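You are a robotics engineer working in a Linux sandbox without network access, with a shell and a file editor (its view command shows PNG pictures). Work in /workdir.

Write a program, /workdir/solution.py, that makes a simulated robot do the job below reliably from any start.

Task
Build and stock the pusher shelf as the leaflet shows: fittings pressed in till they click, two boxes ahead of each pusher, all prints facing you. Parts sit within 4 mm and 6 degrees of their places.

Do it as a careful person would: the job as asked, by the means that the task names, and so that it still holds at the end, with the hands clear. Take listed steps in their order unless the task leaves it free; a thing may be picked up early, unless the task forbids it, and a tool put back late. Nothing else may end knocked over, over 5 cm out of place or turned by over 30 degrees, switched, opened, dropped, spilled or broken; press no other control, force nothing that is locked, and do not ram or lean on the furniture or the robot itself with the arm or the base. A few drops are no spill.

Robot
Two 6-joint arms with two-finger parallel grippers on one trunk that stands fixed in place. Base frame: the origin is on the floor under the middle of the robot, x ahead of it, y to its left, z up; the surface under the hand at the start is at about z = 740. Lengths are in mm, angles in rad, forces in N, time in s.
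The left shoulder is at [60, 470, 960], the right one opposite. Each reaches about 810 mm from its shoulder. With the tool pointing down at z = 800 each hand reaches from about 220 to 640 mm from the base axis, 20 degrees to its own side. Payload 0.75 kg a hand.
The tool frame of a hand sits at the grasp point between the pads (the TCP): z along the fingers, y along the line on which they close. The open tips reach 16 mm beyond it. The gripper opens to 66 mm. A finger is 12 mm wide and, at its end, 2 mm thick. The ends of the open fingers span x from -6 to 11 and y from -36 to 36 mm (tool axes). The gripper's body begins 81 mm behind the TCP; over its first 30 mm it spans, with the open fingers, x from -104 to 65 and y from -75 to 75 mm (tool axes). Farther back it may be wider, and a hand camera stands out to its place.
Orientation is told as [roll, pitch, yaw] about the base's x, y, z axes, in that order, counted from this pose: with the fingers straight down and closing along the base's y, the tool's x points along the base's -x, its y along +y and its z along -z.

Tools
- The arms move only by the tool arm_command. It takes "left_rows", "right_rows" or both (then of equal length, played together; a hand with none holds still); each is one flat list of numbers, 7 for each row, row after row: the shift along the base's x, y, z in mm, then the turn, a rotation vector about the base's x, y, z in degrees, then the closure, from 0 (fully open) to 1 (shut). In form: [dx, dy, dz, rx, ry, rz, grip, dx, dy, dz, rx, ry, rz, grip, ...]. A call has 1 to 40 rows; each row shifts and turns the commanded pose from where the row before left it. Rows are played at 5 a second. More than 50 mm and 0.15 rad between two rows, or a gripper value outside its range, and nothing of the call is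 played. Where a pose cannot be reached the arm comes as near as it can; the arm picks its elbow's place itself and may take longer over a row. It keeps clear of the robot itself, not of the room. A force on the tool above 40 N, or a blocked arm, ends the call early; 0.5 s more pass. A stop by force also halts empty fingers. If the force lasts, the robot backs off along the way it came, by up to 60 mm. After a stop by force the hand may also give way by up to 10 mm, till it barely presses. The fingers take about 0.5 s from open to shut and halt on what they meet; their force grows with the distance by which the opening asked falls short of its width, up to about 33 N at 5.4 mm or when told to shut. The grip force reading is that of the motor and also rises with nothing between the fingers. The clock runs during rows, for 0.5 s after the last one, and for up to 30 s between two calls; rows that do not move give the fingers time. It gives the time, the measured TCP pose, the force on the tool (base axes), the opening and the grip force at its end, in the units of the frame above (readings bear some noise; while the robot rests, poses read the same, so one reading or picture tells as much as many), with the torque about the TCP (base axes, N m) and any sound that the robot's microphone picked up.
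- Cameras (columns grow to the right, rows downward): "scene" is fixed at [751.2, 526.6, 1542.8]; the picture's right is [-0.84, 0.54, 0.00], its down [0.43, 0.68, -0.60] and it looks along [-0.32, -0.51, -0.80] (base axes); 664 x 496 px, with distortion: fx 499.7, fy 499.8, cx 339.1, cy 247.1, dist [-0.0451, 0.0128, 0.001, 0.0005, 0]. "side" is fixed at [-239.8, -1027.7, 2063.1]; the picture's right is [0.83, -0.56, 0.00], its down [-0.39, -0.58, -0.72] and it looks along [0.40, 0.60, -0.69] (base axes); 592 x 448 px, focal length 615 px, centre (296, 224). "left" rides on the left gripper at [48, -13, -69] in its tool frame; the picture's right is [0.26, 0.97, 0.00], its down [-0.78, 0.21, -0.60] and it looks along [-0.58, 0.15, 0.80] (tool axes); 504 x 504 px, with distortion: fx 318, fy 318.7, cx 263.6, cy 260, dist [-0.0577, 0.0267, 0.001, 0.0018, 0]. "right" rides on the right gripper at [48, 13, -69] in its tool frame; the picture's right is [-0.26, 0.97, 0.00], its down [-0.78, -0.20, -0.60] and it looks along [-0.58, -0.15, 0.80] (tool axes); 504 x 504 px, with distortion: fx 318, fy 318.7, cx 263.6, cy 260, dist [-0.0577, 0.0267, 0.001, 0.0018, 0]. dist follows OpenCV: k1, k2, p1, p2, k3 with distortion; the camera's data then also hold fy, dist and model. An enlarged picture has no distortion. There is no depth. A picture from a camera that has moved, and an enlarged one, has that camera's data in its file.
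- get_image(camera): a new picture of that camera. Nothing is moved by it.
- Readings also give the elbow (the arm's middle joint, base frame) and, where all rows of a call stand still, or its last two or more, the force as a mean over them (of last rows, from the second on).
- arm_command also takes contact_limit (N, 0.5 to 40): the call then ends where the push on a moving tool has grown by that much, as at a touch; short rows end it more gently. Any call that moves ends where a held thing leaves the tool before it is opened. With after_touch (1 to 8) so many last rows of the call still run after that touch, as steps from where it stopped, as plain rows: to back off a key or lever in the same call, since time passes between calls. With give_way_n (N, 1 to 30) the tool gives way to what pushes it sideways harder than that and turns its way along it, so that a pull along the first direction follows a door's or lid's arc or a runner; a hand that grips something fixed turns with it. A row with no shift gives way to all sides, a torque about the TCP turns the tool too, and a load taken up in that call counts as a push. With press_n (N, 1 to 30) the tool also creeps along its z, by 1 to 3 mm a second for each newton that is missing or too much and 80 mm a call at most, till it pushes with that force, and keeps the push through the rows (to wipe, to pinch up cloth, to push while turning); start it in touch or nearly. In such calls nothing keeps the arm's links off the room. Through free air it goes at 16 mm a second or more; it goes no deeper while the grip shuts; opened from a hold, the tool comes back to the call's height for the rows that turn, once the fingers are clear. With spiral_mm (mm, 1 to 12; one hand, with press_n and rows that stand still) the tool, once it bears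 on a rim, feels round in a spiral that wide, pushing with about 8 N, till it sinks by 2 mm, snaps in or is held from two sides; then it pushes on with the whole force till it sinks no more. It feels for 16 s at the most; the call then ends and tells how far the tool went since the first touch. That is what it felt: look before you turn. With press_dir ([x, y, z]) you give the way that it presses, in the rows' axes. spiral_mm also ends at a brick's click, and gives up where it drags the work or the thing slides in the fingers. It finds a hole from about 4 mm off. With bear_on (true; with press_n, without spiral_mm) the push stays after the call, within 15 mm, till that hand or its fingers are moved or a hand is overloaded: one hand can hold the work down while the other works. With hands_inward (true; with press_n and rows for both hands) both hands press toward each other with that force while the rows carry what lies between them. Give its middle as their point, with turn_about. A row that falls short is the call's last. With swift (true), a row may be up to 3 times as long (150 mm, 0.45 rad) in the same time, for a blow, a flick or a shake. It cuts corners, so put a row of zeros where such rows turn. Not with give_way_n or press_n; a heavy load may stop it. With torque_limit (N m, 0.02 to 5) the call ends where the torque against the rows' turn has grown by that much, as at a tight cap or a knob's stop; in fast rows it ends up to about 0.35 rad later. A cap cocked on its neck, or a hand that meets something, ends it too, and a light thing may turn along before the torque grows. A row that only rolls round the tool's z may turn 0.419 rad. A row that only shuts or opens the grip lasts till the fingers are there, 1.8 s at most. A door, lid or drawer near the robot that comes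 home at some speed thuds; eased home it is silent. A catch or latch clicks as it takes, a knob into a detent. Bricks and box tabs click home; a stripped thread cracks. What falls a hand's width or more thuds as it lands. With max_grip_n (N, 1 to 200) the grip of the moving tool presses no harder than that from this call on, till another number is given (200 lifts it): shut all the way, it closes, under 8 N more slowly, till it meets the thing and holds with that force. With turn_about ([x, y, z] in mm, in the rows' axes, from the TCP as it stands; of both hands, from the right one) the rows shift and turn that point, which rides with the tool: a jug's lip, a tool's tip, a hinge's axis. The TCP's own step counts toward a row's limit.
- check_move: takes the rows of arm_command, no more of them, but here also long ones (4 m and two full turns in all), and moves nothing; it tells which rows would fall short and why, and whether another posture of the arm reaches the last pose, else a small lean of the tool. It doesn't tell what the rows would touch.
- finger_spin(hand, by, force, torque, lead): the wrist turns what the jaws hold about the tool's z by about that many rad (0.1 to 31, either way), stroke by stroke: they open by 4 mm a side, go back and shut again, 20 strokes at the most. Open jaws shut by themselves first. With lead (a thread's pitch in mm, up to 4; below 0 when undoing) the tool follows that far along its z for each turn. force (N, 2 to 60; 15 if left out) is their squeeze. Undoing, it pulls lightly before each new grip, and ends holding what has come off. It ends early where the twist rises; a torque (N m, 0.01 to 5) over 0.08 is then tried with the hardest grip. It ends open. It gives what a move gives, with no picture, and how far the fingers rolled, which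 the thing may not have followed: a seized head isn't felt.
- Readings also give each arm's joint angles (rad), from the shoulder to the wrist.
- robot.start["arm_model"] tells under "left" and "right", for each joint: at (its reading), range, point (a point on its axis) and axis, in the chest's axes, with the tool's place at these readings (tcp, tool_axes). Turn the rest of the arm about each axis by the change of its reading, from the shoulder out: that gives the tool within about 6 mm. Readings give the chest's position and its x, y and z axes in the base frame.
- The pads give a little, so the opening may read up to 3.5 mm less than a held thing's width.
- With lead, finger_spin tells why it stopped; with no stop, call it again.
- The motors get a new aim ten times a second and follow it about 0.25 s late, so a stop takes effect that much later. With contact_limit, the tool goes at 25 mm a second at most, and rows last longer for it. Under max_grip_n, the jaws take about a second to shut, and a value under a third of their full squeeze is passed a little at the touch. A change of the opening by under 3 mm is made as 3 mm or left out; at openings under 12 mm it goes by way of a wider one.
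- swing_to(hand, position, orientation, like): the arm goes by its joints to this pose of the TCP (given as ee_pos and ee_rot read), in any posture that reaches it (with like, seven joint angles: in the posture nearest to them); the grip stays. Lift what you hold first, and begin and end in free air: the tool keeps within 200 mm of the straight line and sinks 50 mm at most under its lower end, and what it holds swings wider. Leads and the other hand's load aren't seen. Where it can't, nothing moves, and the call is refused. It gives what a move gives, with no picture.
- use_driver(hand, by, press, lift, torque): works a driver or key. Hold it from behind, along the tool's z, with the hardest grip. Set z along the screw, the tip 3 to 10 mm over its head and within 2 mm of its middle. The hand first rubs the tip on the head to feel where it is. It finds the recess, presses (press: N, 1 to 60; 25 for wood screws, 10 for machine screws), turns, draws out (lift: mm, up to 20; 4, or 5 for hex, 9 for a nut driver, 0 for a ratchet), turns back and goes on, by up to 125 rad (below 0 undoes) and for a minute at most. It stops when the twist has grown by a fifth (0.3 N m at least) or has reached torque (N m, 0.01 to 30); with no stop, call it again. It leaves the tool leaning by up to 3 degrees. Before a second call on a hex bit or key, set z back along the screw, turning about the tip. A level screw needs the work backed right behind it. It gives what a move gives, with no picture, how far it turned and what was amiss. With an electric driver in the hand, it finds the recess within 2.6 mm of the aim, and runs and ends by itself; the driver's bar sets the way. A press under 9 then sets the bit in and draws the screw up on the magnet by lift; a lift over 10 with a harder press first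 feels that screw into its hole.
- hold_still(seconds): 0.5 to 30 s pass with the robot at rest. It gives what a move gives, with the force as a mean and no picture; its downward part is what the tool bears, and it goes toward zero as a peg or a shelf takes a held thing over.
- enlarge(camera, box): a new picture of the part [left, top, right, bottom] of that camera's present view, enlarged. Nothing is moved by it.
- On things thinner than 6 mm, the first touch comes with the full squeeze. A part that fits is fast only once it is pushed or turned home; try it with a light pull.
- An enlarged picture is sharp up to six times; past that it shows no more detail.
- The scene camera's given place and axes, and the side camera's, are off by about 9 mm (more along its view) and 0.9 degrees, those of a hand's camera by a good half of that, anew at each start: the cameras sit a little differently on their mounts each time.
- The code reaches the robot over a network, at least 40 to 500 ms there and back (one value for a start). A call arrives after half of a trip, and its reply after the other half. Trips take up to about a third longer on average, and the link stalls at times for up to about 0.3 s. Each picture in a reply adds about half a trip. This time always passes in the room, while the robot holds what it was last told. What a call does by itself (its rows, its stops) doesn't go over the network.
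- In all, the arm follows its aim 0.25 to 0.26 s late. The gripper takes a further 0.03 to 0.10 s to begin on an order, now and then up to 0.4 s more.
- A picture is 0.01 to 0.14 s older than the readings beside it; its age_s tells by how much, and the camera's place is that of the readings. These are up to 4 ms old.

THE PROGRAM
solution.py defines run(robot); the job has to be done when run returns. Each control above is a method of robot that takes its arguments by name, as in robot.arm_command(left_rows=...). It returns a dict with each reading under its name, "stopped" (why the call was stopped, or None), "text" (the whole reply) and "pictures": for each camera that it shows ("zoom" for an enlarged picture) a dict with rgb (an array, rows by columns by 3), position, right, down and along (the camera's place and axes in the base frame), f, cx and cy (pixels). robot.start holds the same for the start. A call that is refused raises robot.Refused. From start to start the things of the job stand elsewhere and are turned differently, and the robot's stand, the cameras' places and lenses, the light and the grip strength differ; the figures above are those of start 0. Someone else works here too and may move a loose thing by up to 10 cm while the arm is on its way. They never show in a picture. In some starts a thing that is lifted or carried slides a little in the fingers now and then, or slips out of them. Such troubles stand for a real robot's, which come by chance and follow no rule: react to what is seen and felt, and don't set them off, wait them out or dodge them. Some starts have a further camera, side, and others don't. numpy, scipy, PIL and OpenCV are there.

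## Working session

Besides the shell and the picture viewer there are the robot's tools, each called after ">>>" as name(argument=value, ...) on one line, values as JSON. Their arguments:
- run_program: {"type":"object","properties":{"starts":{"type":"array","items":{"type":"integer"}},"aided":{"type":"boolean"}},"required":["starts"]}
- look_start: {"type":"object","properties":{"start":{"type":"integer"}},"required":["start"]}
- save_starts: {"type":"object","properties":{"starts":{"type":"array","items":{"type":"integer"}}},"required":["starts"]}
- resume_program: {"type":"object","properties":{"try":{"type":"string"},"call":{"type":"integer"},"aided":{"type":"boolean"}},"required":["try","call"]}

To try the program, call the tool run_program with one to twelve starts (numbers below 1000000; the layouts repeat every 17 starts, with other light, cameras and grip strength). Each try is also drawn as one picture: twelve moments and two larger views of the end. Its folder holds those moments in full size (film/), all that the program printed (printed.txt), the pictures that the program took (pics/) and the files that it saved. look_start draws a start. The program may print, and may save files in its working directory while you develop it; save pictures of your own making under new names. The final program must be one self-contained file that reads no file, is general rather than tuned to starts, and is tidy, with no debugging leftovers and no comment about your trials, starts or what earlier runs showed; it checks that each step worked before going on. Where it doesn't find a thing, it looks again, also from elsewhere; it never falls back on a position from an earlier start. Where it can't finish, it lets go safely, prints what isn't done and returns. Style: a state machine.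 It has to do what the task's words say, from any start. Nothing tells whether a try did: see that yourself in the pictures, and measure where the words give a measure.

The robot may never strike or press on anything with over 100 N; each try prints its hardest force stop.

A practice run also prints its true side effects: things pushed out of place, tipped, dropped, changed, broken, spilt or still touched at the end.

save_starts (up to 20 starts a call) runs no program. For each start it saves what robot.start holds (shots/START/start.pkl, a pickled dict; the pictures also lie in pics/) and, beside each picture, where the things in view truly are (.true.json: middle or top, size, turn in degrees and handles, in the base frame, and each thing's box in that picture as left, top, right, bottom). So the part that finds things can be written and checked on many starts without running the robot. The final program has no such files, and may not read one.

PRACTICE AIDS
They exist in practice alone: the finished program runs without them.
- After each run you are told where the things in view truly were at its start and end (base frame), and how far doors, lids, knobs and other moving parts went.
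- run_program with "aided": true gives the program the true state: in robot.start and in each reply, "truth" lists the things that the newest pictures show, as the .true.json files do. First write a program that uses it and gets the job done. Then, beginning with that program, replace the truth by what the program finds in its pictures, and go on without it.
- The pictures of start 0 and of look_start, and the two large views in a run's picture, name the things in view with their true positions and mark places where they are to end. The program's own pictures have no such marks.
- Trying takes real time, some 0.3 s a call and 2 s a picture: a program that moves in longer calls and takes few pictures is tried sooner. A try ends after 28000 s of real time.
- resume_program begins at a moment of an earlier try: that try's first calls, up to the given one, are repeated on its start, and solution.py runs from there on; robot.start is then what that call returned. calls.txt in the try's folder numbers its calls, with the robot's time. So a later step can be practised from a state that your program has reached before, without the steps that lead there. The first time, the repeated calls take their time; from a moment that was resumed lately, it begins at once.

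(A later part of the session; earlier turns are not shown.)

```bash
cd /workdir && cat src/e_plan.py
```

```text
# ---------------------------------------------------------------------------------------------- planning

BUILDER, HELPER = "right", "left"
OTHER = {"left": "right", "right": "left"}
HOME = {side: solve_joints(side, shift(330, 400 * SIGN[side], 1040) @ TOOL_DOWN) for side in SIGN}
FACING_ROBOT = -90 * DEG
UNFIT = -1000.0

Leg = namedtuple("Leg", "side grip target")
Plan = namedtuple("Plan", "score thing step legs")


def levelled(tools):
    """Tool poses rolled about the fingertips until these are nearly at one height, and kept above the table."""
    roll = np.arctan(tools[..., Z, Y] / np.minimum(tools[..., Z, Z], -1e-6))
    tips = tools @ shift(*TIP) @ turn(X, np.clip(roll, -3.5 * DEG, 3.5 * DEG) - roll)
    lowest = tips[..., Z, 3] - 4.8 * abs(tips[..., Z, X]) - 25 * abs(tips[..., Z, Y])
    return shift(z=np.maximum(TABLE - 1 - lowest, 0)) @ tips @ shift(*-TIP)


def one_grip(family, index):
    return family._replace(pose=family.pose[index], merit=family.merit[index])


class World:
    """Where everything is, and what the arms can do among it."""

    def __init__(self, arms):
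        self.arms = arms
        self.deck = self.stand = None
        self.things = []
        self.bounds = np.array([[200.0, -520.0], [850.0, 580.0]])
        self.random = np.random.default_rng(0)
        self.setbacks = 0

    @property
    def holders(self):
        return {arm.load.thing: arm for arm in self.arms.values() if arm.load}

    @property
    def built(self):
        return [thing for thing in self.things if thing.base and thing.base is self.deck]

    @property
    def loose(self):
        """The parts that are still to be built in and that no hand holds."""
        wanted = {step.kind for step in STEPS}
        return [thing for thing in self.things if thing.kind in wanted and thing not in (*self.built, *self.holders)]

    def local_pose(self, thing):
        """A thing's pose in the frame of what carries it: a tool, a base or the table."""
        return self.holders[thing].load.pose if thing in self.holders else thing.seat if thing.base else thing.pose

    def likely_pose(self, thing):
        """The same before a new look: fingers and slots hold a thing straight, whatever the last look told."""
        if thing in self.holders:
            return squared(self.holders[thing].load.pose, self.holders[thing].load.grip)
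        return IN_STAND[thing.kind] if thing.base and thing.base is self.stand else self.local_pose(thing)

    def set_local_poses(self, poses):
        """Sets such poses, and moves held and seated things along with what carries them."""
        for thing, pose in poses.items():
            thing.pose = pose
        for thing, arm in self.holders.items():
            arm.load = arm.load._replace(pose=poses.get(thing, arm.load.pose))
            thing.pose = arm.tool @ arm.load.pose
        for thing in self.things:
            if thing.base:
                thing.put_on(thing.base, poses.get(thing, thing.seat))

    def on_deck(self, thing):
        return invert(self.deck.pose) @ thing.pose

    def expect_in_stand(self, kinds):
        for kind in kinds:
            self.things.append(Thing(kind, None))
            self.things[-1].put_on(self.stand, IN_STAND[kind])

    def has_room_for(self, thing):
        """Whether a thing could be where it seems to be: not inside another one, nor behind the leaflet's foot."""
        boards = [other for other in self.things if other.kind == "leaflet"]
        places = [apply(invert(board.pose), thing.middle) for board in boards]
        return (thing.hull.gap(join([other.hull for other in self.things if other not in boards]), 5) > -3
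                and not any(abs(x) < 210 and y > -5 for x, y, _ in places))

    def obstacles(self, *left_out):
        """The things, what may stand beyond them to either side, and the plate that the arms stand on."""
        (_, right), (_, left) = self.bounds
        beyond = blocks(BLACK, (200, 1000, right - 400, right - 45, TABLE, TABLE + 90),
                        (200, 1000, left + 45, left + 400, TABLE, TABLE + 40))
        return join([thing.hull for thing in self.things if thing not in (*left_out, *self.holders)]) + beyond + ROBOT_PLATE

    def gangways(self, steps):
        """The room over and before the deck that the parts of these steps take up on their way in."""
        return join([SHAPES[step.kind].hull.at(self.deck.pose @ way_in(step)[0]) for step in steps])

    # -- single poses and ways between them

    def rate(self, side, ways, opening, obstacles, touched=None):
        """How good each way (a row of tool poses) is: the room around the hand, in the joints, and little lean.

        After repeated setbacks chance has a say, so that the same way is not tried over and over.
        """
        joints = solve_joints(side, ways)
        room = joint_room(joints).min(1)
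        scores = np.full(len(ways), UNFIT)
        fit_ones = np.flatnonzero((room > 0) & (ways[:, :, Z, Z].max(1) < -0.6))
        body = arm_blocks(side, joints[fit_ones], opening)
        gap = body.gap(obstacles, 8).min(1, initial=8)
        clear = (gap > 0.5) & (HAND.at(ways[fit_ones]).gap(TABLE_TOP + self.deck.hull, 6).min(1, initial=6) > 5)
        if touched:
            clear &= body.gap(touched, 2).min(1, initial=2) > 1
        lean = np.arccos(-ways[fit_ones, -1, Z, Z].clip(-1, 1))
        scores[fit_ones] = np.where(clear, 4 * np.sqrt(abs(gap)) + 20 * np.minimum(room[fit_ones], 0.3) - 7 * lean, UNFIT)
        return scores + self.random.normal(0, 0.7 * np.clip(self.setbacks - 1, 0, 3), len(scores))

    def route(self, arm, goal):
        """Joint angles that lead the arm clear of everything to its goal, or None."""
        side, start = arm.side, arm.joints
        obstacles = self.obstacles() + TABLE_TOP + self.arms[OTHER[side]].blocks().grown(20)
        ends = np.array([start, goal])
        tools, end_gaps = tool_pose(side, ends), arm.blocks(ends).gap(obstacles, 25)

        def is_clear(first, last, care):
            joints = np.linspace(first, last, int(abs(last - first).max() / 0.03) + 2)
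            away = norm(apply(tool_pose(side, joints), TIP)[:, None] - apply(tools, TIP))
            needed = np.minimum(18 * care, (end_gaps - 3 + 0.25 * care * away).min(1))
            return (arm.blocks(joints).gap(obstacles, 20) >= needed).all()

        def exits(end, tool, care):
            options = solve_joints(side, np.array([raised(side, tool @ shift(z=-back), height) for back, height
                                                   in ((0, 40), (0, 90), (0, 150), (80, 0), (80, 70))]))
            return [end] + [joints for joints in options if joint_room(joints) > -0.1 and is_clear(end, joints, care)]

        for care in (1, 0.45):
            pairs = list(itertools.product(*(exits(end, tool, care) for end, tool in zip(ends, tools))))
            ways = [[start, first, *via, last, goal] for first, last in pairs
                    for via in ([], [HOME[side]], [(HOME[side] + (first + last) / 2) / 2])]
            for way in sorted(ways, key=lambda way: norm(np.diff(way, axis=0) * [3, 3, 3, 1, 1, 0.5]).sum()):
                if all(is_clear(first, last, care) for first, last in zip(way[1:-2], way[2:-1])):
                    return [last for first, last in zip(way, way[1:]) if abs(last - first).max() > 1e-4] or [goal]
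        return None

    def viewpoint(self, arm, target, azimuth, elevation, distance, roll=0.0, points=None, face=DOWN, also=NOTHING):
        """Joint angles from which the hand's camera sees the target about as asked: these points, and a face not edge on."""
        tried = np.array(list(itertools.product((0, -15, 15, -30, 30, -50, 50), (0, -10, 10, -20, 20), (0, -50, 50, 110), (0, -35, 35))))
        azimuths, elevations, distances, rolls = (tried + (azimuth, elevation, distance, roll)).T
        cameras = (shift(*target) @ turn(Z, azimuths * DEG) @ turn(Y, elevations * DEG) @ shift(x=-distances)
                   @ turn(X, rolls * DEG) @ turn(Y, -18 * DEG) @ make_pose([[0, 0, 1], [1, 0, 0], [0, 1, 0]], (0, 0, 0)))
        joints = solve_joints(arm.side, cameras @ invert(arm.mount))
        costs = norm(tried * [1, 1.3, 0.25, 0.6]) + 400 * np.maximum(0.35 - abs(unit(cameras[:, :3, 3] - target) @ face), 0)
        obstacles = self.obstacles() + TABLE_TOP + also.grown(15)
        best, least = None, np.inf
        for k in (k for k in np.argsort(costs) if joint_room(joints[k]) > 0.08):
            if costs[k] >= least:
                break
            if arm.blocks(joints[k]).gap(obstacles, 31) > 30:
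                hidden = 0
                if points is not None:
                    rays = points - cameras[k, :3, 3]
                    scene = join([thing.parts for thing in self.things]) + also
                    hidden = (scene.trace(cameras[k, :3, 3], unit(rays))[0] < norm(rays) - 3).mean()
                if costs[k] + 120 * hidden < least and (also is NOTHING or self.route(arm, joints[k])):
                    best, least = joints[k], costs[k] + 120 * hidden
        return best

    def touch(self, side, thing, point, slide=(0, 0, 0)):
        """The best grip, with its merit, for the shut fingertips to press on a point of a thing and slide it."""
        place = apply(thing.pose, point)
        toward = np.arctan2(*(place - SHOULDER[side])[1::-1])
        way, lean, spin = np.array(list(itertools.product((0, -30, 30), range(0, 51, 5), range(0, 360, 20)))).T * DEG
        tips = turn(Z, toward + way) @ turn(Y, -lean) @ turn(Z, spin) @ TOOL_DOWN
        tools = shift(*place) @ tips @ shift(4.8 * np.clip(tips[:, Z, X] / 0.1, -1, 1)) @ shift(*-TIP)
        under = thing.shape.hull.at(shift(z=-4) @ thing.pose)
        scores = self.rate(side, np.stack([shift(z=30) @ tools, tools], 1), 0, self.obstacles(thing, self.deck), under)
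        scores += np.minimum(self.rate(side, shift(*slide) @ tools[:, None], 0, self.obstacles(thing, self.deck)), 0)
        thinnest = thing.shape.hull.halves[-1, :2].argmin()
        across = abs(tools[:, :3, Y] @ thing.pose[:3, thinnest])
        if thing.kind == "track":
            scores += 8 * across
        elif thing.shape.hull.halves[-1, thinnest] < 3 and thing.pose[Z, Z] > 0.9:
            scores += UNFIT * (across > 0.45)
        scores -= 8 * lean + 0.5 * abs(solve_joints(side, tools)[:, 5] - self.arms[side].joints[5])
        return Grip(invert(thing.pose) @ tools[scores.argmax()], 0, 0, scores.max())

    # -- grips

    def pick_scores(self, side, thing, pose, wanted=None):
        """For each family of grips, how well each (wanted) one takes the thing at this pose.

        Where it lies on the deck or the stand, the fingertips may come down on these as on the table.
        """
        floors = [self.deck, self.stand] * Thing(thing.kind, pose).is_propped * (not thing.base)
        scores, obstacles = [], self.obstacles(thing, *floors) + join([floor.hull for floor in floors]).at(shift(z=-6))
        for k, family in enumerate(GRIPS[thing.kind]):
            tools = pose @ family.pose
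            slant = abs(tools[:, Z, Y])
            chosen = (slant < 0.55) & (tools[:, Z, Z] < -0.6) & (True if wanted is None else wanted[k] > UNFIT / 2)
            ways = shift(z=np.array([50, 22, 0])) @ levelled(tools[chosen])[:, None]
            scores.append(np.full(len(tools), UNFIT))
            scores[k][chosen] = ((family.merit - 30 * np.maximum(slant - 0.15, 0))[chosen]
                                 + self.rate(side, ways, family.opening, obstacles, thing.shape.hull.at(pose)))
        return scores

    def best_pick(self, thing, pose, sides=SIGN):
        return max(scores.max() for side in sides for scores in self.pick_scores(side, thing, pose))

    def seat_scores(self, thing, step, flip):
        """For each family of grips, how well each one brings the thing to its seat; at the strip's there is least room."""
        poses = self.deck.pose @ way_in(step) @ turn(Z, flip)
        yielding = [other for other in self.built if (step.kind, other.kind) == ("fence", "track")
                    or step.kind == "strip" or step.kind in BOX_LOOKS and abs(other.seat - step.seat)[X, 3] < 5]
        obstacles = self.obstacles(thing, self.deck, *yielding)
        scores = [np.full(len(family.pose), UNFIT) for family in GRIPS[thing.kind]]
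        for k, family in enumerate(GRIPS[thing.kind][:2 if thing.kind == "track" else 1]):
            scores[k] = family.merit + self.rate(BUILDER, poses @ family.pose[:, None], family.width + 7, obstacles)
            if step.kind == "strip":
                tools, stock = shift(z=6) @ poses[-1] @ family.pose, join([other.hull for other in yielding])
                room = HAND.at(tools).gap(stock, 13)
                clear = np.minimum(room, fingers(family.width).at(tools).gap(stock, 2)) > 1.5
                scores[k] += np.where(clear, 0.6 * (room - 13), UNFIT)
        return scores

    @staticmethod
    def best_grip(thing, *score_lists):
        sums = [sum(scores) for scores in zip(*score_lists)]
        k = int(np.argmax([scores.max() for scores in sums]))
        return sums[k].max(), one_grip(GRIPS[thing.kind][k], sums[k].argmax())

    @staticmethod
    def good_grips(thing, scores, count):
        ranked = sorted(((score, k, i) for k, family in enumerate(scores) for i, score in enumerate(family)
                         if score > UNFIT / 2), reverse=True)
        return [(score, one_grip(GRIPS[thing.kind][k], i)) for score, k, i in ranked[:count]]

    # -- whole transfers

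    def spots(self, thing, up, obstacles, sides):
        """Free places within these arms' reach where the thing could lie with a given side up, the best first."""
        places = self.random.uniform(*self.bounds, (12000, 2))
        reaches = np.array([norm(places - SHOULDER[side][:2]) for side in sides])
        yaws = self.random.integers(0, 4, len(places)) * np.pi / 2 + self.random.choice([0, 0, 0, -0.3, 0.3, 0.75], len(places))
        poses = on_table(*places.T, yaws) @ max(thing.shape.rests, key=lambda rest: rest[Z, :3] @ up)
        corners = np.array([apply(poses, corner)[:, :2] for corner in thing.shape.hull.corners().reshape(-1, 3)])
        inside = ((corners >= self.bounds[0]) & (corners <= self.bounds[1])).all((0, 2)) & (reaches.max(0) < 700)
        gaps = thing.shape.hull.at(poses[inside]).gap(obstacles + self.gangways(STEPS), 30)
        brink = np.maximum(self.bounds[0, X] + 30 - corners[..., X].min(0), 0)
        costs = (np.maximum(reaches, 540).sum(0) + 0.1 * norm(places - thing.pose[:2, 3]) + 1.5 * brink)[inside] - 3 * gaps
        return poses[inside][[k for k in np.argsort(costs)[:1500] if gaps[k] > 11]]

    def plan_by_table(self, thing, seats=None, keep_out=NOTHING):
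        """Puts the thing down where the builder can take it for its seat; without seats, just out of the way."""
        best = Plan(UNFIT, thing, None, [])
        for side in SIGN:
            picks = self.pick_scores(side, thing, thing.pose)
            if max(map(np.max, picks)) < UNFIT / 2:
< truncated lines 259-279 >
...ay([50, 22, 0])) @ tools, grip.opening, obstacles)
            if scores.max(initial=UNFIT) > UNFIT / 2:
                return Plan(scores.max(), thing, None, [Leg(arm.side, grip, poses[scores.argmax()])])
        raise Trouble(f"there is no place to put the {thing.kind} down")

    def plan_drag(self, thing):
        """Draws a flat thing with a fingertip to where a hand can take it."""
        best = Plan(UNFIT, thing, None, [])
        middle = thing.shape.hull.poses[-1, :3, 3] + thing.shape.hull.halves[-1] * np.round(thing.pose[Z, :3])
        for side, bearing, length in itertools.product(SIGN, np.arange(0, 360, 20) * DEG, (50, 90, 130, 170, 220, 280)):
            slide = length * np.array([np.cos(bearing), np.sin(bearing), 0])
            poses = between(thing.pose, shift(*slide) @ thing.pose, 8)
            gaps = thing.shape.hull.at(poses).gap(self.obstacles(thing), 25)
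            score = self.best_pick(thing, poses[-1], [side]) + 0.3 * gaps[2:].min() - length / 40
            if score > best.score and gaps.min() > min(8, gaps[0] - 1):
                grip = self.touch(side, thing, middle, slide)
                if grip.merit > UNFIT / 2:
                    best = Plan(score, thing, None, [Leg(side, grip, poses)])
        return best

    def meeting(self, thing, grips):
        """The best pose in the air for the thing to pass between hands with these grips, and its score."""
        left, right = (grips[side].pose[:3, Z] for side in ("left", "right"))
        down, across = unit(left + right), unit(right - left)
        upright = make_pose([np.cross(across, -down), across, -down], (0, 0, 0))
        middle = np.mean([apply(grip.pose, TIP) for grip in grips.values()], 0)
        x, y, yaw, pitch, roll = np.array(list(itertools.product(
            (380, 470), (-40, 40), (-0.7, -0.35, 0, 0.35, 0.7), (0, -0.35, -0.7), (-0.4, 0, 0.4)))).T
        poses = shift(x, y, TABLE + 190) @ turn(Z, yaw) @ turn(Y, pitch) @ turn(X, roll) @ upright @ shift(*-middle)
        joints = {side: solve_joints(side, (poses @ grip.pose)[:, None] @ shift(z=np.array([0, -70]))) for side, grip in grips.items()}
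        room = np.minimum(*(joint_room(way).min(1) for way in joints.values()))
        for k in (k for k in np.argsort(-room)[:6] if room[k] > 0.05):
            bodies = [arm_blocks(side, joints[side][k, 0], grips[side].opening) for side in SIGN]
            if (bodies[0].gap(bodies[1], 8) > 7
                    and (bodies[0] + bodies[1] + thing.shape.hull.at(poses[k])).gap(self.obstacles(thing), 26) > 25):
                return 20 * min(room[k], 0.3), poses[k]
        return UNFIT, None

    def handovers(self, thing, giver, held, taken):
        """Ways to pass the thing from one of the held grips to one of the taken ones: score, both grips, pose."""
        pairs = []
        for (first, give), (second, take) in itertools.product(held, taken):
            if -0.5 < give.pose[:3, Z] @ take.pose[:3, Z] < 0.62 and norm(apply(give.pose, TIP) - apply(take.pose, TIP)) > 25:
                pairs.append((first + second, give, take))
        found = []
        for score, give, take in sorted(pairs, key=lambda pair: -pair[0])[:400]:
            hands = [(fingers(grip.opening) + HAND).at(grip.pose) for grip in (give, take)]
            gap = hands[0].gap(hands[1], 25)
            if gap > 10:
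                room, pose = self.meeting(thing, {giver: give, OTHER[giver]: take})
                if pose is not None:
                    found.append((score + room + 0.3 * gap - 13.5, give, take, pose))
                if len(found) > 12:
                    break
        return found

    def plan_by_hand(self, thing, step, picks, seat, flip):
        """Passes the thing from the helper to the builder; if need be from the builder to the helper first."""
        target = step.seat @ turn(Z, flip)
        finals = self.good_grips(thing, seat, 40)
        plans = [Plan(score, thing, step, [Leg(HELPER, give, pose), Leg(BUILDER, take, target)]) for score, give, take, pose
                 in self.handovers(thing, HELPER, self.good_grips(thing, picks[HELPER], 80), finals)]
        if not plans and max(map(np.max, picks[BUILDER])) > UNFIT / 2:
            every = self.good_grips(thing, [family.merit + self.random.uniform(8, 14, len(family.merit))
                                            for family in GRIPS[thing.kind]], 400)
            for score, middle, take, second in self.handovers(thing, HELPER, every, finals[:10]):
                plans += [Plan(min(score, other) - 5, thing, step,
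                               [Leg(BUILDER, give, first), Leg(HELPER, middle, second), Leg(BUILDER, take, target)])
                          for other, give, _, first in self.handovers(thing, BUILDER, self.good_grips(thing, picks[BUILDER], 40), [(12, middle)])]
        return max(plans, key=lambda plan: plan.score, default=Plan(UNFIT, thing, step, []))

    def plan_part(self, steps, things, direct_only=False):
        """The best plan to bring one of the things toward the seat of one of the steps."""
        flips = (0, np.pi) if things[0].kind in REVERSIBLE else (0,)
        seats = [(step, flip, self.seat_scores(things[0], step, flip)) for step in steps for flip in flips]
        seats = [entry for entry in seats if max(map(np.max, entry[2])) > UNFIT / 2]
        picks = {thing: {side: self.pick_scores(side, thing, thing.pose) for side in SIGN} for thing in things}
        plans = [Plan(UNFIT, None, None, [])]
        for thing, (step, flip, seat) in itertools.product(things, seats):
            score, grip = self.best_grip(thing, picks[thing][BUILDER], seat)
            plans.append(Plan(score, thing, step, [Leg(BUILDER, grip, step.seat @ turn(Z, flip))]))
        for thing in sorted(things, key=lambda thing: -max(map(np.max, picks[thing][HELPER] + picks[thing][BUILDER]))):
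            if direct_only or not seats or max(plan.score for plan in plans) > (5 if thing.base else 14):
                break
            first = [entry for entry in seats if entry[0] is seats[0][0]]
            if thing.pose[Z, Z] > 0.9 and thing.kind not in IN_STAND:
                plan = self.plan_by_table(thing, [seat for _, _, seat in first])
                plans.append(plan._replace(score=plan.score - 4 - 10 * thing.moves))
            if max(plan.score for plan in plans) < 14:
                for step, flip, seat in first:
                    plan = self.plan_by_hand(thing, step, picks[thing], seat, flip)
                    plans.append(plan._replace(score=plan.score - 8))
        if seats and not direct_only and max(plan.score for plan in plans) < UNFIT / 2:
            plans += [self.plan_drag(thing) for thing in things if thing.hull.corners()[..., Z].max() < TABLE + 20]
        best = max(plans, key=lambda plan: plan.score)
        return best if best.score > UNFIT / 2 else None

    # -- the deck's place

    @staticmethod
    def stretch(deck_poses):
        """How far the builder has to reach for the far side of the deck; a lean of the tool helps only straight ahead."""
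        way = apply(deck_poses, (DIVIDER_X[0], -10, 0))[..., :2] - SHOULDER[BUILDER][:2]
        return np.maximum(norm(way), norm(way - (90, 0)) + 59)

    def deck_is_placed(self, strictly=False):
        """Whether it faces the robot within reach; once the building is under way, more is let pass."""
        stretch, askew, gap = (655, 4 * DEG, 8) if strictly or len(self.built) < 4 else (680, 12 * DEG, -5)
        return (self.stretch(self.deck.pose) < stretch and abs(wrap(yaw_of(self.deck.pose) - FACING_ROBOT)) < askew
                and self.deck.hull.gap(self.stand.hull, 20) > gap)

    def deck_way(self):
        """Poses that slide and turn the deck to a place within reach; for each, the things in its way."""
        (x, y), yaw = self.deck.pose[:2, 3], yaw_of(self.deck.pose)
        angle = wrap(FACING_ROBOT - yaw)
        hull = self.deck.shape.hull
        fixed = join([thing.hull for thing in self.things if thing.kind in ("stand", "leaflet")])
        loose = [thing for thing in self.loose if not thing.base]
        efforts = np.array([600 if self.best_pick(thing, thing.pose) < UNFIT / 2 else 50 if thing.kind == "track" else 110 for thing in loose])
        grid = np.array(list(itertools.product(np.arange(380, 660, 12.0), np.arange(-240, 140, 15.0))))
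        goals = on_table(*grid.T, FACING_ROBOT)
        ends = grid[(self.stretch(goals) < 642) & (hull.at(goals).gap(fixed, 25) > 22)]
        pivots = np.array([[x, y]])
        if abs(angle) > 12 * DEG:
            turning = hull.at(on_table(grid[:, :1], grid[:, 1:], yaw + np.linspace(0, angle, 9))).gap(fixed, 30).min(1)
            pivots = np.concatenate([pivots, grid[turning > min(12, turning.max() - 2)]])

        def way(pivot, end):
            marks = np.array([(x, y, yaw), (*pivot, yaw), (*pivot, yaw + angle), (*end, yaw + angle)])
            marks = marks[[0, 3]] if len(pivots) == 1 else marks
            return on_table(*np.concatenate([marks[:1]] + [np.linspace(a, b, int(norm((b - a) * [1, 1, 145]) / 12) + 2)[1:]
                                                            for a, b in zip(marks, marks[1:])]).T)

        def length(pivot, end):
            return norm(pivot - (x, y)) + norm(end - pivot) + 0.8 * max(self.stretch(on_table(*end, FACING_ROBOT)), 600)

        options = [(pivot, end) for pivot in pivots for end in sorted(ends, key=lambda end: length(pivot, end))[:60 // len(pivots) + 2]]
        best, least = None, np.inf
        for pivot, end in sorted(options, key=lambda option: length(*option))[:300]:
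            poses = way(pivot, end)
            swept = hull.at(poses)
            gaps = swept.gap(fixed, 8)
            if length(pivot, end) < least and gaps.min() >= min(7, gaps[0] - 1):
                gaps = np.array([swept.gap(thing.hull, 14) for thing in loose])
                blocked = gaps < np.minimum(13, gaps[:, :1] - 1)
                cost = length(pivot, end) + efforts @ blocked.any(1)
                if cost < least:
                    best, least = (poses, [[loose[i] for i in np.flatnonzero(column)] for column in blocked.T]), cost
        if best is None:
            raise Trouble("there is no room to bring the deck within reach")
        return best

    def plan_stroke(self, poses):
        """The hand and grip that take the deck farthest along these poses, and the poses that they manage.

        Only upright fingers can turn the deck: leaning ones ride up out of its shallow pockets.
        """
        riders = join([thing.shape.hull.at(thing.seat) for thing in self.built])
        obstacles, plans = self.obstacles(self.deck, *self.built), []
        for side, family in itertools.product(SIGN, GRIPS["deck"]):
            usable = np.flatnonzero((fingers(family.opening) + HAND).at(family.pose).gap(riders, 3) > 2)
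            ways = poses @ family.pose[usable, None]
            counts = np.cumprod(joint_room(solve_joints(side, ways)) > 0.05, 1).sum(1)
            marks = np.linspace(0, np.maximum(counts - 1, 0), 7, axis=1).astype(int)
            ways, ends = ways[np.arange(len(ways))[:, None], marks], poses[marks[:, -1]]
            levers, travel = apply(ways[:, 0], TIP)[:, :2] - poses[0, :2, 3], unit(ends[:, :2, 3] - poses[0, :2, 3])
            turning = np.minimum(abs(wrap(yaw_of(ends) - yaw_of(poses[0]))) / 0.4, 1)
            leans = np.arccos(-family.pose[usable, Z, Z].clip(-1, 1))
            askew = (abs(levers[:, X] * travel[:, Y] - levers[:, Y] * travel[:, X])
                     + turning * (0.4 * norm(levers) + 320 * np.maximum(leans - 15 * DEG, 0)))
            scores = 0.5 * self.rate(side, np.concatenate([shift(z=40) @ ways[:, :1], ways], 1), family.opening, obstacles)
            scores += 14 * counts / len(poses) + family.merit[usable] - askew / 8 + UNFIT * (counts < min(4, len(poses)))
            scores += self.random.normal(0, 0.3 * min(self.deck.moves, 5), len(scores))
            plans += [Plan(scores[k], self.deck, None, [Leg(side, one_grip(family, usable[k]), poses[:counts[k]])])
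                      for k in np.flatnonzero(scores > UNFIT / 4)]
        return max(plans, key=lambda plan: plan.score, default=None)

    def plan_clearing(self, things, keep_out=NOTHING):
        """Takes one of the things out of a zone, or else takes away what hems it in or fills its only place."""
        for thing in things:
            plan = self.plan_by_table(thing, keep_out=keep_out)
            if plan.score > UNFIT / 2:
                return plan
        for thing, bar in itertools.product(things, self.loose):
            if bar is not thing and bar.moves < 2 and not bar.base and (bar.kind in BOX_LOOKS or bar.hull.gap(thing.hull, 60) < 60):
                without = copy.copy(self)
                without.things = [other for other in self.things if other is not bar]
                wish = without.plan_by_table(thing, keep_out=keep_out)
                if wish.score > UNFIT / 2:
                    places = [thing.shape.hull.at(pose).grown(15) for pose in (thing.pose, wish.legs[0].target)]
                    plan = self.plan_by_table(bar, keep_out=keep_out + join(places))
                    if plan.score > UNFIT / 2:
                        return plan
        return None

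    def plan_tidying(self, steps):
        """Takes the topmost part that lies on others or stands in the way in: to its seat if it is due, or else aside."""
        gangways = self.gangways(steps) if self.deck_is_placed() else NOTHING
        untidy = [thing for thing in self.loose if thing.is_propped or not thing.base and thing.hull.gap(gangways, 11) < 10]
        for thing in sorted(untidy, key=lambda thing: -thing.middle[Z]):
            due = thing.kind == steps[0].kind and self.deck_is_placed()
            plan = due and self.plan_part(steps, [thing]) or self.plan_clearing([thing])
            if plan:
                return plan
        return None

    def plan_deck(self, track_steps):
        """What to do next to get the deck to its place: slide it, or clear its way."""
        poses, blockers = self.deck_way()
        free = next((k for k, things in enumerate(blockers) if things), len(poses))
        if free == len(poses):
            return self.plan_stroke(poses)
        in_the_way = list(dict.fromkeys(thing for things in blockers for thing in things))
        tracks = [thing for thing in in_the_way if thing.kind == "track"]
        squared = abs(wrap(yaw_of(poses[0]) - FACING_ROBOT)) < 6 * DEG
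        seating = self.plan_part(track_steps, tracks, direct_only=True) if tracks and squared else None
        if seating and seating.score > 25:
            return seating
        swept = join([self.deck.shape.hull.at(pose).grown(4) for pose in (*poses[::2], poses[-1])])
        return (self.plan_clearing(in_the_way, swept) or free > 4 and self.plan_stroke(poses[:free - 1])
                or seating or tracks and self.plan_part(track_steps, tracks))
```

```bash
cd /workdir && cat src/f_eyes.py
```

```text
# ----------------------------------------------------------------------------------------------- looking

FIXED = np.zeros(6)
ON_TABLE = np.array([4, 4, 0, 0, 0, 0.04])
IN_SLOT = np.array([1.5, 1.5, 1, 0.04, 0.015, 0.015])
BORNE = np.array([6, 6, 3, 0.02, 0.02, 0.12])
PROPPED = np.array([3, 3, 1.5, 0.03, 0.03, 0.04])
ON_DECK = np.array([2.5, 2.5, 2.5, 0.08, 0.04, 0.03])
IN_LANE = np.array([2.5, 0.7, 2.5, 0.012, 0.06, 0.012])
JOINT_DRIFT = np.array([0.003, 0.003, 0.003, 0.006, 0.006, 0.006])
FAR, NEAR = (26, 16, 9, 5, 3), (18, 12, 12, 8, 5, 3, 3)
FOUND, SURE = 0.3, 0.45
# Pale and clear things are easily imagined in other things' edges, so more is asked of them.
LEAST_MERIT = {"track": 0.5, "divider": 0.7, "fence": 0.55, "strip": 0.55}

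# Viewpoints of the left arm, mirrored for the right: x, y, azimuth, elevation, distance and roll.
DECK_VIEWS = ((0, 0, -10, 45, 380, 25), (0, 0, -85, 48, 340, -20), (0, 0, -125, 58, 350, 0), (0, 0, -45, 70, 330, 40))
CLOSE_VIEWS = ((0, 0, -30, 80, 360, 0), (0, 0, 15, 58, 340, 0), (0, 0, -85, 58, 340, 0))
TABLE_VIEWS = ((370, 60, -25, 78, 370, 0), (560, 60, -35, 62, 400, 0), (330, 330, 0, 80, 400, 0), (600, 340, 0, 68, 410, 0),
               (480, 430, -75, 85, 400, 0), (480, 230, -80, 62, 370, 0), (480, 330, 70, 65, 360, 0))
TABLE_REGION = np.array([[190.0, -520.0], [850.0, 580.0]])


class Eyes:
    """Takes pictures with the hand cameras and brings the world up to date from them."""

    def __init__(self, link, world):
        self.link, self.world, self.arms = link, world, world.arms
        self.misses = Counter()

    def look(self, arm, target=None, radius=110.0):
        """A view from where the hand is; with a target, the part around it enlarged."""
        if target is None:
            picture = self.link.call("get_image", camera=arm.side)["pictures"][arm.side]
        else:
            lens = self.link.robot.start["pictures"][arm.side]
            x, y, depth = apply(invert(arm.tool @ arm.mount), target)
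            size = min(lens["rgb"].shape[:2])
            half = np.clip(radius * lens["f"] / depth, 45, size / 2)
            column, row = np.clip(np.array([x, y]) * lens["f"] / depth + [lens["cx"], lens["cy"]], half, size - half)
            box = [int(edge) for edge in (column - half, row - half, column + half, row + half)]
            picture = self.link.call("enlarge", camera=arm.side, box=box)["pictures"]["zoom"]
        view, other = View(picture, arm), self.arms[OTHER[arm.side]]
        view.others = arm_blocks(other.side, other.joints, other.width)
        return view

    def measure(self, views, freedoms, reaches, steady=None):
        """Fits things, each with its freedom, and the drift of the joints, except those of a steady arm.

        Gives the share of each outline that fits.  Nothing is changed if the first thing is not there.
        """
        world, things = self.world, list(freedoms)
        starts = np.array([world.likely_pose(thing) for thing in things])
        pivots = np.array([make_pose(start[:3, :3], TIP) if thing in world.holders
                           else shift(*thing.shape.hull.at(start).corners().mean((0, 1))) for thing, start in zip(things, starts)])
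        spreads = np.array([FIXED if side == steady else JOINT_DRIFT for side in self.arms] + list(freedoms.values()))
        initial = np.array([arm.offsets - arm.usual_offsets for arm in self.arms.values()] + [FIXED] * len(things))
        free = spreads > 0

        def place(values):
            motions = initial.copy()
            motions[free] = values
            for arm, drift in zip(self.arms.values(), motions):
                arm.offsets = arm.usual_offsets + drift
            for view in views:
                arm = self.arms[view.side]
                view.pose = tool_pose(arm.side, view.joints + arm.offsets) @ arm.mount
            world.set_local_poses(dict(zip(things, pivots @ twist(motions[2:]) @ invert(pivots) @ starts)))

        around = [thing for thing in world.things if thing not in freedoms]
        match = fit(views, things, place, spreads[free], reaches, around, initial=initial[free], thorough=True)
        shares = {thing: share(match, index) for index, thing in enumerate(things)}
        if shares[things[0]] < FOUND:
            place(initial[free])
        world.set_local_poses({thing: start for thing, start in zip(things[1:], starts[1:])
                               if shares[thing] < (FOUND if thing in world.holders or thing.base else SURE)})
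        return shares

    def freedom(self, thing):
        """How far a thing may have shifted and turned; the ends of the clear fence are too faint to trust."""
        world = self.world
        trust = np.array([0.4 if thing.kind == "fence" else 1, 1, 1, 1, 1, 1])
        if thing in world.holders:
            _, closing, along = abs(world.local_pose(thing)[:3, :3])
            return trust * np.append(2.5 - 2.1 * closing, 0.027 + 0.053 * closing - 0.015 * along)
        if thing.base is world.stand:
            return trust * IN_SLOT
        if thing.base and thing.kind in BOX_LOOKS:
            return IN_LANE
        return ON_DECK if thing.base else PROPPED if thing.is_propped else ON_TABLE

    def landmarks(self, views, *things):
        """Things, and the others near them that the views show, each with its freedom."""
        hulls = join([thing.hull for thing in things])
        near = [thing for thing in self.world.things if thing.kind != "leaflet" and not (thing.base and thing.kind in BOX_LOOKS)
                and thing not in self.world.holders and thing.hull.gap(hulls, 80) < 80 and any(view.shows(thing.hull.corners()).any() for view in views)]
        return {thing: FIXED if thing.base and thing not in things else self.freedom(thing) for thing in (*things, *near)}

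    def with_riders(self, thing):
        """A thing with a wide freedom, and what it carries."""
        return {thing: 1.5 * self.freedom(thing), **{rider: FIXED for rider in self.world.things if rider.base is thing}}

    def catch(self, views, thing):
        """Tries a thing at several poses near its own, as it may have slid, and keeps the one that fits best."""
        world = self.world
        steady = OTHER[world.holders[thing].side] if thing in world.holders else None
        freedoms = self.with_riders(thing)

        def present():
            return world.local_pose(thing), [arm.offsets for arm in self.arms.values()]

        def restore(pose, offsets):
            for arm, own in zip(self.arms.values(), offsets):
                arm.offsets = own
            world.set_local_poses({thing: pose})

        pose, offsets = best = present()
        guesses = [guess for guess in pose @ shift(*thing.shape.slides.T) if freedoms[thing][Z] or abs(guess - pose)[Z, 3] < 2]
        if steady:
            guesses += list(shift(*TIP) @ turn(Y, np.array([-15, -8, 8, 15]) * DEG) @ shift(*-TIP) @ pose)
        least = FOUND
        for k, guess in enumerate(guesses):
            restore(guess, offsets)
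            found = self.measure(views, freedoms, FAR, steady)[thing] - 0.09 * (k > 0)
            if found > least:
                least, best = found, present()
            if least > 0.8:
                break
        restore(*best)

    def confirm(self, views, *things, afresh=False):
        """Measures things among their neighbours; it is trouble if one is not about where it was."""
        shares = dict.fromkeys(things, 0) if afresh else self.measure(views, self.landmarks(views, *things), NEAR)
        doubtful = [thing for thing in things if shares[thing] < SURE]
        for thing in dict.fromkeys(thing.base if thing.base is self.world.stand else thing for thing in doubtful):
            self.catch(views, thing)
        if doubtful:
            shares = self.measure(views, self.landmarks(views, *things), NEAR)
        for thing in things:
            if shares[thing] < FOUND:
                raise Trouble(f"the {thing.kind} is not where it was")

    # -- finding things

    def find(self, views, wanted, region, toppled=False, propped=False):
        """Searches a region for things that are not known yet, as many of each kind as are wanted.

        The more often a fallen thing was sought in vain, the less is asked of a guess at it.
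        """
        world, wanted = self.world, Counter(wanted)
        chart = Chart([view.without(world.things) for view in views], *region)
        guesses = [guess for kind, count in wanted.items() for guess in
                   candidates(chart, kind, SHAPES[kind].rests[:2 if kind == "divider" else None if toppled else 1], 2 * count + 2)]
        strays = [thing for kind in wanted if propped for thing in Swarm(views, kind, world.things, world.random).search(region.mean(0), 14)]
        guesses += [(merit_of(views, thing, world.things), thing) for thing in strays]
        for merit, thing in sorted(guesses, key=lambda guess: 0.05 * (guess[1] in strays) - guess[0]):
            least = LEAST_MERIT.get(thing.kind, 0.5) * 0.9 * 0.85 ** self.misses[thing.kind] if thing in strays else LEAST_MERIT.get(thing.kind, 0)
            if merit > max(least, FOUND) and wanted[thing.kind] > 0 and world.has_room_for(thing):
                wanted[thing.kind] -= 1
                world.things.append(thing if thing.kind in BOX_LOOKS or thing in strays else polished(chart.views, thing))
        if propped:
            self.misses = Counter({kind: self.misses[kind] + 1 for kind in +wanted})

    def audit(self, views):
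        """Finds deck and stand anew, and forgets the parts on the table that the views show to be gone."""
        world = self.world
        for base in (world.deck, world.stand):
            self.follow(views, base)
        for thing in (thing for thing in world.loose if not thing.base):
            shown = [view for view in best_views(views, thing) if view.shows(thing.hull.corners()).mean() > 0.7]
            if len(shown) > 1 and self.measure(shown, self.landmarks(shown, thing), NEAR)[thing] * (0.5 + likeness(shown, thing)) < SURE:
                world.things.remove(thing)

    def follow(self, views, base):
        """Looks for the deck or the stand at and around its old place; what it carries goes along."""
        world, old = self.world, base.pose
        chart = Chart(views, old[:2, 3] - 240, old[:2, 3] + 240)
        found = [rival.pose for merit, rival in candidates(chart, "slab" if base is world.deck else "stand", [np.eye(4)], 3) if merit > FOUND]
        best, least = old, FOUND
        for k, pose in enumerate([old, *found]):
            world.set_local_poses({base: pose @ turn(Z, np.pi * (pose[:2, X] @ old[:2, X] < 0))})
            shown = [view for view in best_views(views, base) if view.shows(base.hull.corners()).mean() > 0.6]
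            if len(shown) > 1:
                merit = self.measure(shown, self.with_riders(base), FAR)[base] - 0.03 * (k > 0)
                if merit > least:
                    best, least = base.pose, merit
            elif k == 0:
                break
        world.set_local_poses({base: best})

    def find_stand_parts(self, views):
        """Finds which way round the stand is, by its flag, and what it holds."""
        stand = self.world.stand

        def yellowness(pose):
            card = apply(pose @ IN_STAND["flag"], [(x, 0, z) for x in (-12, 0, 12) for z in (35, 55, 75)])
            return sum((view.shows(card) & hues(view.image)["yellow"][tuple(view.project(card).astype(int).clip(0, 500).T[::-1])]).sum()
                       for view in views)

        stand.pose = max((stand.pose, stand.pose @ turn(Z, np.pi)), key=yellowness)
        self.world.expect_in_stand(IN_STAND)

    def find_leaflet(self, views):
        """The leaflet's board stands behind the deck; if it is not seen, it is taken to be right behind it."""
        world = self.world
        back, (x, y) = world.deck.hull.corners()[..., X].max(), world.deck.pose[:2, 3]
        chart = Chart([view.without(world.things) for view in views], (x + 60, y - 200), (x + 330, y + 200))
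        boards = [Thing("leaflet", on_table(*pose[:2, 3], FACING_ROBOT + wrap(2 * (yaw_of(pose) - FACING_ROBOT)) / 2))
                  for pose in chart.search("leaflet", np.eye(4), 4)]
        guesses = [(share(settle(best_views(views, board, 5), board, reaches=(20, 12, 7, 4, 3))), board) for board in boards]
        guesses = [(found, board) for found, board in guesses if found > 0.45 and board.pose[X, 3] > back]
        world.things.append(max(guesses, key=lambda guess: guess[0])[1] if guesses
                            else Thing("leaflet", on_table(back + 50, y, FACING_ROBOT)))

    def recalibrate(self, views):
        """Calibrates the arms on the things that show best; tells how well the deck fits for the worse arm."""
        things = [thing for thing in self.world.things if thing.kind in ("deck", "stand", *BOX_LOOKS)]
        match = fit(views, things, *calibration(self.arms, views, things, 0.5), (8, 5, 3, 3))
        for arm in self.arms.values():
            arm.usual_offsets = arm.offsets
        sides = np.array([view.side for view in views])
        return min(share(Match(*(part[sides == side] for part in match))) for side in self.arms)
```

```bash
cd /workdir && sed -n 253,282p src/e_plan.py; echo ......; sed -n 1,300p src/g_job.py
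```

```text
    def plan_by_table(self, thing, seats=None, keep_out=NOTHING):
        """Puts the thing down where the builder can take it for its seat; without seats, just out of the way."""
        best = Plan(UNFIT, thing, None, [])
        for side in SIGN:
            picks = self.pick_scores(side, thing, thing.pose)
            if max(map(np.max, picks)) < UNFIT / 2:
                continue
            tested = 0
            for pose in self.spots(thing, thing.pose[Z, :3], self.obstacles(thing) + keep_out, (side, BUILDER if seats else side))[:400]:
                score, grip = self.best_grip(thing, picks, self.pick_scores(side, thing, pose, picks))
                if seats and score > best.score:
                    score = min(score, max(self.best_grip(thing, seat, self.pick_scores(BUILDER, thing, pose, seat))[0] for seat in seats))
                if score > best.score:
                    best = Plan(score, thing, None, [Leg(side, grip, pose)])
                tested += best.score > UNFIT / 2
                if tested > 50:
                    break
        return best

    def plan_put_down(self, arm):
        """Gets rid of what an arm holds: back into the stand, or onto a free place."""
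        thing, grip, _ = arm.load
        obstacles = self.obstacles(thing)
        slots = [self.stand.pose @ IN_STAND[thing.kind]] if thing.kind in IN_STAND else []
        for poses in (slots, self.spots(thing, -grip.pose[:3, Z], obstacles, [arm.side])):
            tools = np.array(poses).reshape(-1, 1, 4, 4) @ grip.pose
            scores = self.rate(arm.side, shift(z=np.array([50, 22, 0])) @ tools, grip.opening, obstacles)
            if scores.max(initial=UNFIT) > UNFIT / 2:
                return Plan(scores.max(), thing, None, [Leg(arm.side, grip, poses[scores.argmax()])])
        raise Trouble(f"there is no place to put the {thing.kind} down")
......


# --------------------------------------------------------------------------------------------------- job

# How the helper best looks at a part that goes in: azimuth, elevation and distance.
OUTLOOKS = {"fence": (-62, 36, 300), "strip": (-55, 28, 300), "flag": (-50, 28, 330)}
# How high over its seat a fitting may be let go, and how hard a part is pressed in the fingers and under them.
ENTERED = {"track": 4.7, "divider": 3.3, "fence": 6, "strip": 8, "flag": 5}
PRESS_HELD = {"track": 8, "divider": 26, "fence": 29, "strip": 12, "flag": 26}
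PRESS_FREE = {**dict.fromkeys(CLICKING, 32), "strip": 12, **dict.fromkeys(BOX_LOOKS, 9)}


class Job:
    """The state machine.  Each state is a method that does one step, checks it and gives the next state."""

    TROUBLES = 25

    def __init__(self, robot):
        self.link = Link(robot)
        self.arms = {side: Arm(self.link, side) for side in SIGN}
        self.world = World(self.arms)
        self.eyes = Eyes(self.link, self.world)
        self.builder, self.helper = self.arms[BUILDER], self.arms[HELPER]
        self.todo = list(STEPS)
        self.unread, self.lost = [], {}
        self.plan = self.focus = None
        self.troubles = self.retries = self.presses = 0

    def run(self, state=None):
        state = state or self.calibrate
        while state:
            try:
                state = state()
            except (Trouble, LookupError, ValueError) as trouble:
                print(f"Trouble: {trouble}")
                self.troubles += 1
                self.world.setbacks += 1
                state = self.recover if self.troubles < self.TROUBLES + 4 else self.report if state == self.give_up else self.give_up

    # -- moving about

    def move(self, arm, joints):
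        """Takes an arm along a free route; the other arm makes room if it has nothing to hold."""
        other = self.arms[OTHER[arm.side]]
        crowded = arm.blocks(joints).gap(other.blocks(), 40) < 40
        route = None if crowded and not other.load else self.world.route(arm, joints)
        if route is None and not other.load:
            self.send_home(other)
            route = self.world.route(arm, joints)
        if route is None:
            raise Trouble(f"the {arm.side} arm has no free way")
        arm.follow(route)

    def send_home(self, arm):
        if abs(arm.joints - HOME[arm.side]).max() > 0.1:
            route = self.world.route(arm, HOME[arm.side])
            if route is None:
                raise Trouble(f"the {arm.side} arm has no free way home")
            arm.follow(route)

    def hover(self, arm, tool, heights=(70, 95, 120, 150)):
        """Brings the tool to the least height above a pose at which all is clear, with the other arm out of the way."""
        other = self.arms[OTHER[arm.side]]
        if not other.load and arm.blocks(solve_joints(arm.side, tool)).gap(other.blocks(), 60) < 60:
            self.send_home(other)
        options = [solve_joints(arm.side, raised(arm.side, tool, height)) for height in heights]
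        gaps = arm.blocks(np.array(options)).gap(self.world.obstacles(), 18)
        self.move(arm, options[gaps.argmax()])

    def tour(self, viewpoints, centre=(0, 0), sides=SIGN):
        """Views from each of these viewpoints, about a centre, that the free arms can take."""
        views = []
        for arm in (self.arms[side] for side in sides if not self.arms[side].load):
            sign = SIGN[arm.side]
            arm.open_to(FULL_OPENING)
            for x, y, *angles in np.array(viewpoints) * [1, sign, sign, 1, 1, sign]:
                joints = self.world.viewpoint(arm, (centre[X] + x, centre[Y] + y, TABLE), *angles)
                if joints is not None:
                    self.move(arm, joints)
                    views.append(self.eyes.look(arm))
            self.send_home(arm)
        return views

    def missing(self, *kinds):
        """How many things of each kind are needed but not known."""
        needed = Counter(step.kind for step in self.todo if not kinds or step.kind in kinds)
        return needed - Counter(thing.kind for thing in self.world.things if thing not in self.world.built)

    def varied(self, viewpoints):
        """After a trouble, things are looked at from other places than before."""
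        return np.array(viewpoints) + self.world.random.normal(0, (25, 25, 15, 5, 15, 10), np.shape(viewpoints)) * (self.troubles > 0)

    def note_prints(self, views, things):
        self.unread += [box for box in things if box.kind in BOX_LOOKS and read_prints(views, box, self.world.things) < 0.5]

    # -- states: getting to know the table

    def calibrate(self):
        """Finds each camera's place on its hand."""
        for arm in self.arms.values():
            arm.offsets = arm.usual_offsets = np.zeros(6)
            arm.rise(max(1040 - arm.tool[Z, 3], 1))
        for arm in self.arms.values():
            arm.follow([HOME[arm.side]])
        for arm in self.arms.values():
            arm.follow([solve_joints(arm.side, shift(560, 220 * SIGN[arm.side], 1050) @ turn(Y, -45 * DEG) @ TOOL_DOWN)])
            widths = {}
            for opening in (40, 16):
                arm.open_to(opening)
                widths[self.eyes.look(arm)] = arm.width
            if share(calibrate_mount(arm, widths)) < 0.4:
                raise Trouble(f"the {arm.side} camera does not show the fingers clearly")
        return self.survey

    def survey(self):
        """Calibrates the joints on the deck, and finds everything on the table."""
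        world, eyes = self.world, self.eyes
        world.things = []
        views = self.tour(self.varied(TABLE_VIEWS))
        sightings = sight_deck(views)
        if not sightings:
            raise Trouble("the deck is not to be seen")
        rough, _ = agreed(sightings)
        closer = self.tour(self.varied(DECK_VIEWS), rough[:2, 3])
        views += closer
        world.deck = calibrate_on_deck(self.arms, *agreed({**sightings, **sight_deck(closer, rough)}))
        world.things = [world.deck]
        quality = eyes.recalibrate(views)
        for _ in range(3):
            if wanted := self.missing(*BOX_LOOKS) + Counter(stand=int(world.stand is None)):
                eyes.find(views, wanted, TABLE_REGION)
                quality = eyes.recalibrate(views)
                world.stand = next((thing for thing in world.things if thing.kind == "stand"), None)
        if world.stand is None or self.missing(*BOX_LOOKS).total() > 1 or quality < 0.6 - 0.04 * self.troubles:
            world.stand = None
            raise Trouble("the deck, the stand and the boxes are not all seen clearly")
        eyes.find_stand_parts(views)
        eyes.find(views, self.missing(), TABLE_REGION)
        corners = join([thing.hull for thing in world.things]).corners()[..., :2]
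        world.bounds = np.array([corners.min((0, 1)) - [0, 15], corners.max((0, 1))])
        eyes.find_leaflet(views)
        self.note_prints(views, world.loose)
        return self.search if self.missing() else self.choose

    def search(self):
        """Looks again: around the place where something went wrong, then all over the table.

        What is found nowhere may still be, hard to see, where it was, or in the stand: the hand will look closely.
        """
        world, views, known = self.world, [], list(self.world.things)
        if self.focus is not None:
            views = self.tour(self.varied(CLOSE_VIEWS), self.focus, sorted(SIGN, key=lambda side: norm(SHOULDER[side][:2] - self.focus))[:1])
            self.eyes.audit(views)
            self.eyes.find(views, self.missing(), self.focus + [[-230], [230]], toppled=True, propped=True)
        if self.missing() or self.focus is None:
            views += self.tour(self.varied(TABLE_VIEWS))
            self.eyes.audit(views)
            self.eyes.find(views, self.missing(), TABLE_REGION, toppled=True)
            for thing in known:
                if thing not in world.things and self.missing(thing.kind) and world.has_room_for(thing):
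                    world.things.append(thing)
            world.expect_in_stand(self.missing(*IN_STAND))
        self.note_prints(views, [thing for thing in world.things if thing not in known])
        self.lost, self.focus = {**dict.fromkeys(self.missing(), self.focus), **self.lost}, None
        return self.choose

    def read_box(self):
        """Looks squarely at both broad faces of a box whose front is in doubt."""
        box, views = self.plan.thing, []
        arm = self.arms[self.plan.legs[0].side]
        arm.open_to(FULL_OPENING)
        for normal in (box.pose[:3, Y], -box.pose[:3, Y]):
            points = box.middle + 16 * normal + np.outer((-20, 0, 20), box.pose[:3, Z])
            joints = self.world.viewpoint(arm, box.middle, np.arctan2(normal[Y], normal[X]) / DEG + 180, 55, 260, points=points)
            if joints is not None and normal[Z] > -0.5:
                self.move(arm, joints)
                views.append(self.eyes.look(arm))
                self.eyes.confirm(views[-1:], box)
        read_prints(views, box, self.world.things)
        self.unread.remove(box)
        return self.choose

    # -- states: bringing a part

    def choose(self):
        world, self.plan, self.retries = self.world, None, 0
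        if not self.todo or self.troubles >= self.TROUBLES:
            return self.park
        steps = [step for step in self.todo if step.stage == self.todo[0].stage]
        things = [thing for thing in world.loose if thing.kind == steps[0].kind]
        self.plan = world.plan_tidying(steps)
        if not self.plan and not things:
            self.focus = self.lost.get(steps[0].kind)
            raise Trouble(f"no {steps[0].kind} is known")
        if not self.plan and world.deck_is_placed():
            self.plan = world.plan_part(steps, things)
        if not self.plan and not world.deck_is_placed(strictly=True):
            self.plan = world.plan_deck([step for step in self.todo if step.kind == "track"])
        self.plan = self.plan or world.plan_clearing([thing for thing in things if thing.moves < 3 and not thing.base])
        if not self.plan:
            raise Trouble(f"there is no way to go on with the {steps[0].name}")
        return self.read_box if self.plan.thing in self.unread else self.reach

    def reach(self):
        """Brings the fingers to their grip on the thing, looking twice on the way down."""
        world, thing, (side, grip, _) = self.world, self.plan.thing, self.plan.legs[0]
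        arm = self.arms[side]

        def goal(height=0.0):
            return shift(z=height) @ (levelled(thing.pose @ grip.pose) if grip.width else thing.pose @ grip.pose)

        arm.open_to(max(grip.opening, 45))
        self.hover(arm, goal())
        expected = thing.middle
        self.eyes.confirm([self.eyes.look(arm)], thing, afresh=True)
        if norm(thing.middle - expected) > 12:
            raise Trouble(f"the {thing.kind} has been moved")
        arm.open_to(grip.opening)
        arm.go_straight(goal(22))
        if grip.width:
            self.eyes.confirm([self.eyes.look(arm)], thing)
        arm.home_in(goal(20), tolerance=1.5, tries=2)
        floors = TABLE_TOP + join([world.deck.hull, world.stand.hull] * thing.is_propped)
        touches = thing is world.deck or not grip.width or fingers(grip.opening).at(goal(-3)).gap(floors, 1) < 0
        arm.go_straight(goal(3 if touches else 0.5), 8.0)
        left = arm.home_in(goal(2.5 * touches), tolerance=1.2, height_weight=0.25 if touches else 0.7)
        if norm(left * [1, 1, 0.6 if touches else 1]) > 5:
            raise Trouble(f"the {side} hand does not get down to the {thing.kind}")
        if touches:
            arm.touch_down()
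        return self.slide_deck if thing is world.deck else self.pick if grip.width else self.drag

    def pick(self):
        """Shuts the fingers, easing them upward if one catches on an edge below the thing, and lifts it."""
        side, grip, _ = self.plan.legs[0]
        arm = self.arms[side]
        arm.open_to(0)
        for _ in range(4):
            if arm.width > grip.width + 2.5:
                arm.go_straight(shift(z=1) @ arm.tool, 4.0)
        arm.take(self.plan.thing, grip)
        arm.rise(45)
        return self.next_leg()

    def next_leg(self):
        return self.hand_over if len(self.plan.legs) > 1 else self.insert if self.plan.step else self.set_down

    def drag(self):
        """Draws a flat thing along the table under the fingertips."""
        thing, (side, _, poses) = self.plan.thing, self.plan.legs[0]
        arm = self.arms[side]
        arm.push(6)
        arm.haul(poses[-1] @ invert(poses[0]) @ arm.tool)
        arm.ease()
        arm.rise(70)
        thing.pose = poses[-1]
        self.forget(thing)
        self.plan = None
        return self.search

    def slide_deck(self):
        """Takes the deck's weight, and slides and turns it in short moves, making up for how far it trails."""
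        world, deck, (side, grip, poses) = self.world, self.world.deck, self.plan.legs[0]
        arm, gripped = self.arms[side], apply(grip.pose, TIP)
        deck.moves += 1
        if deck.moves % 12 == 0:
            raise Trouble("the deck does not come to its place")
        arm.open_to(0)
        floor = apply(arm.tool, TIP)[Z]
        arm.take_weight(4)
        for pose in (*poses[2:-1:2], *[poses[-1]] * 4):
            lead = yaw_of(invert(deck.pose) @ arm.tool @ invert(grip.pose))
            tips = apply(invert(deck.pose) @ arm.tool, TIP)
            if arm.width < grip.width - 4 or abs(lead) > 28 * DEG or norm(tips - gripped) > 20 or TABLE + tips[Z] > floor + 4.5:
                break
            if norm(difference(deck.pose, pose) * [1, 1, 0, 0, 0, 150]) > 6:
                before = arm.tool
                arm.go_straight(pose @ shift(*tips[:2], floor + 1.5) @ turn(Z, lead) @ shift(*-gripped - (0, 0, TABLE)) @ grip.pose, 10.0)
                world.set_local_poses({deck: flattened(arm.tool @ invert(before) @ deck.pose)})
                views = [self.eyes.look(arm)]
                found = self.eyes.measure(views, {**self.eyes.landmarks(views, deck), deck: BORNE}, (40, *FAR))[deck]
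                world.set_local_poses({deck: flattened(deck.pose)})
                if found < FOUND:
                    break
        arm.ease()
        arm.open_to(grip.opening)
        arm.rise(75)
        self.eyes.confirm([self.eyes.look(arm)], deck, afresh=True)
        return self.choose

    def hand_over(self):
        thing, (giving, taking, *rest) = self.plan.thing, self.plan.legs
        giver, taker = self.arms[giving.side], self.arms[taking.side]

        def goal(distance):
            return thing.pose @ taking.grip.pose @ shift(z=-distance)

        self.move(giver, solve_joints(giver.side, giving.target @ giving.grip.pose))
        taker.open_to(taking.grip.opening + 8)
        self.move(taker, solve_joints(taker.side, goal(65)))
```

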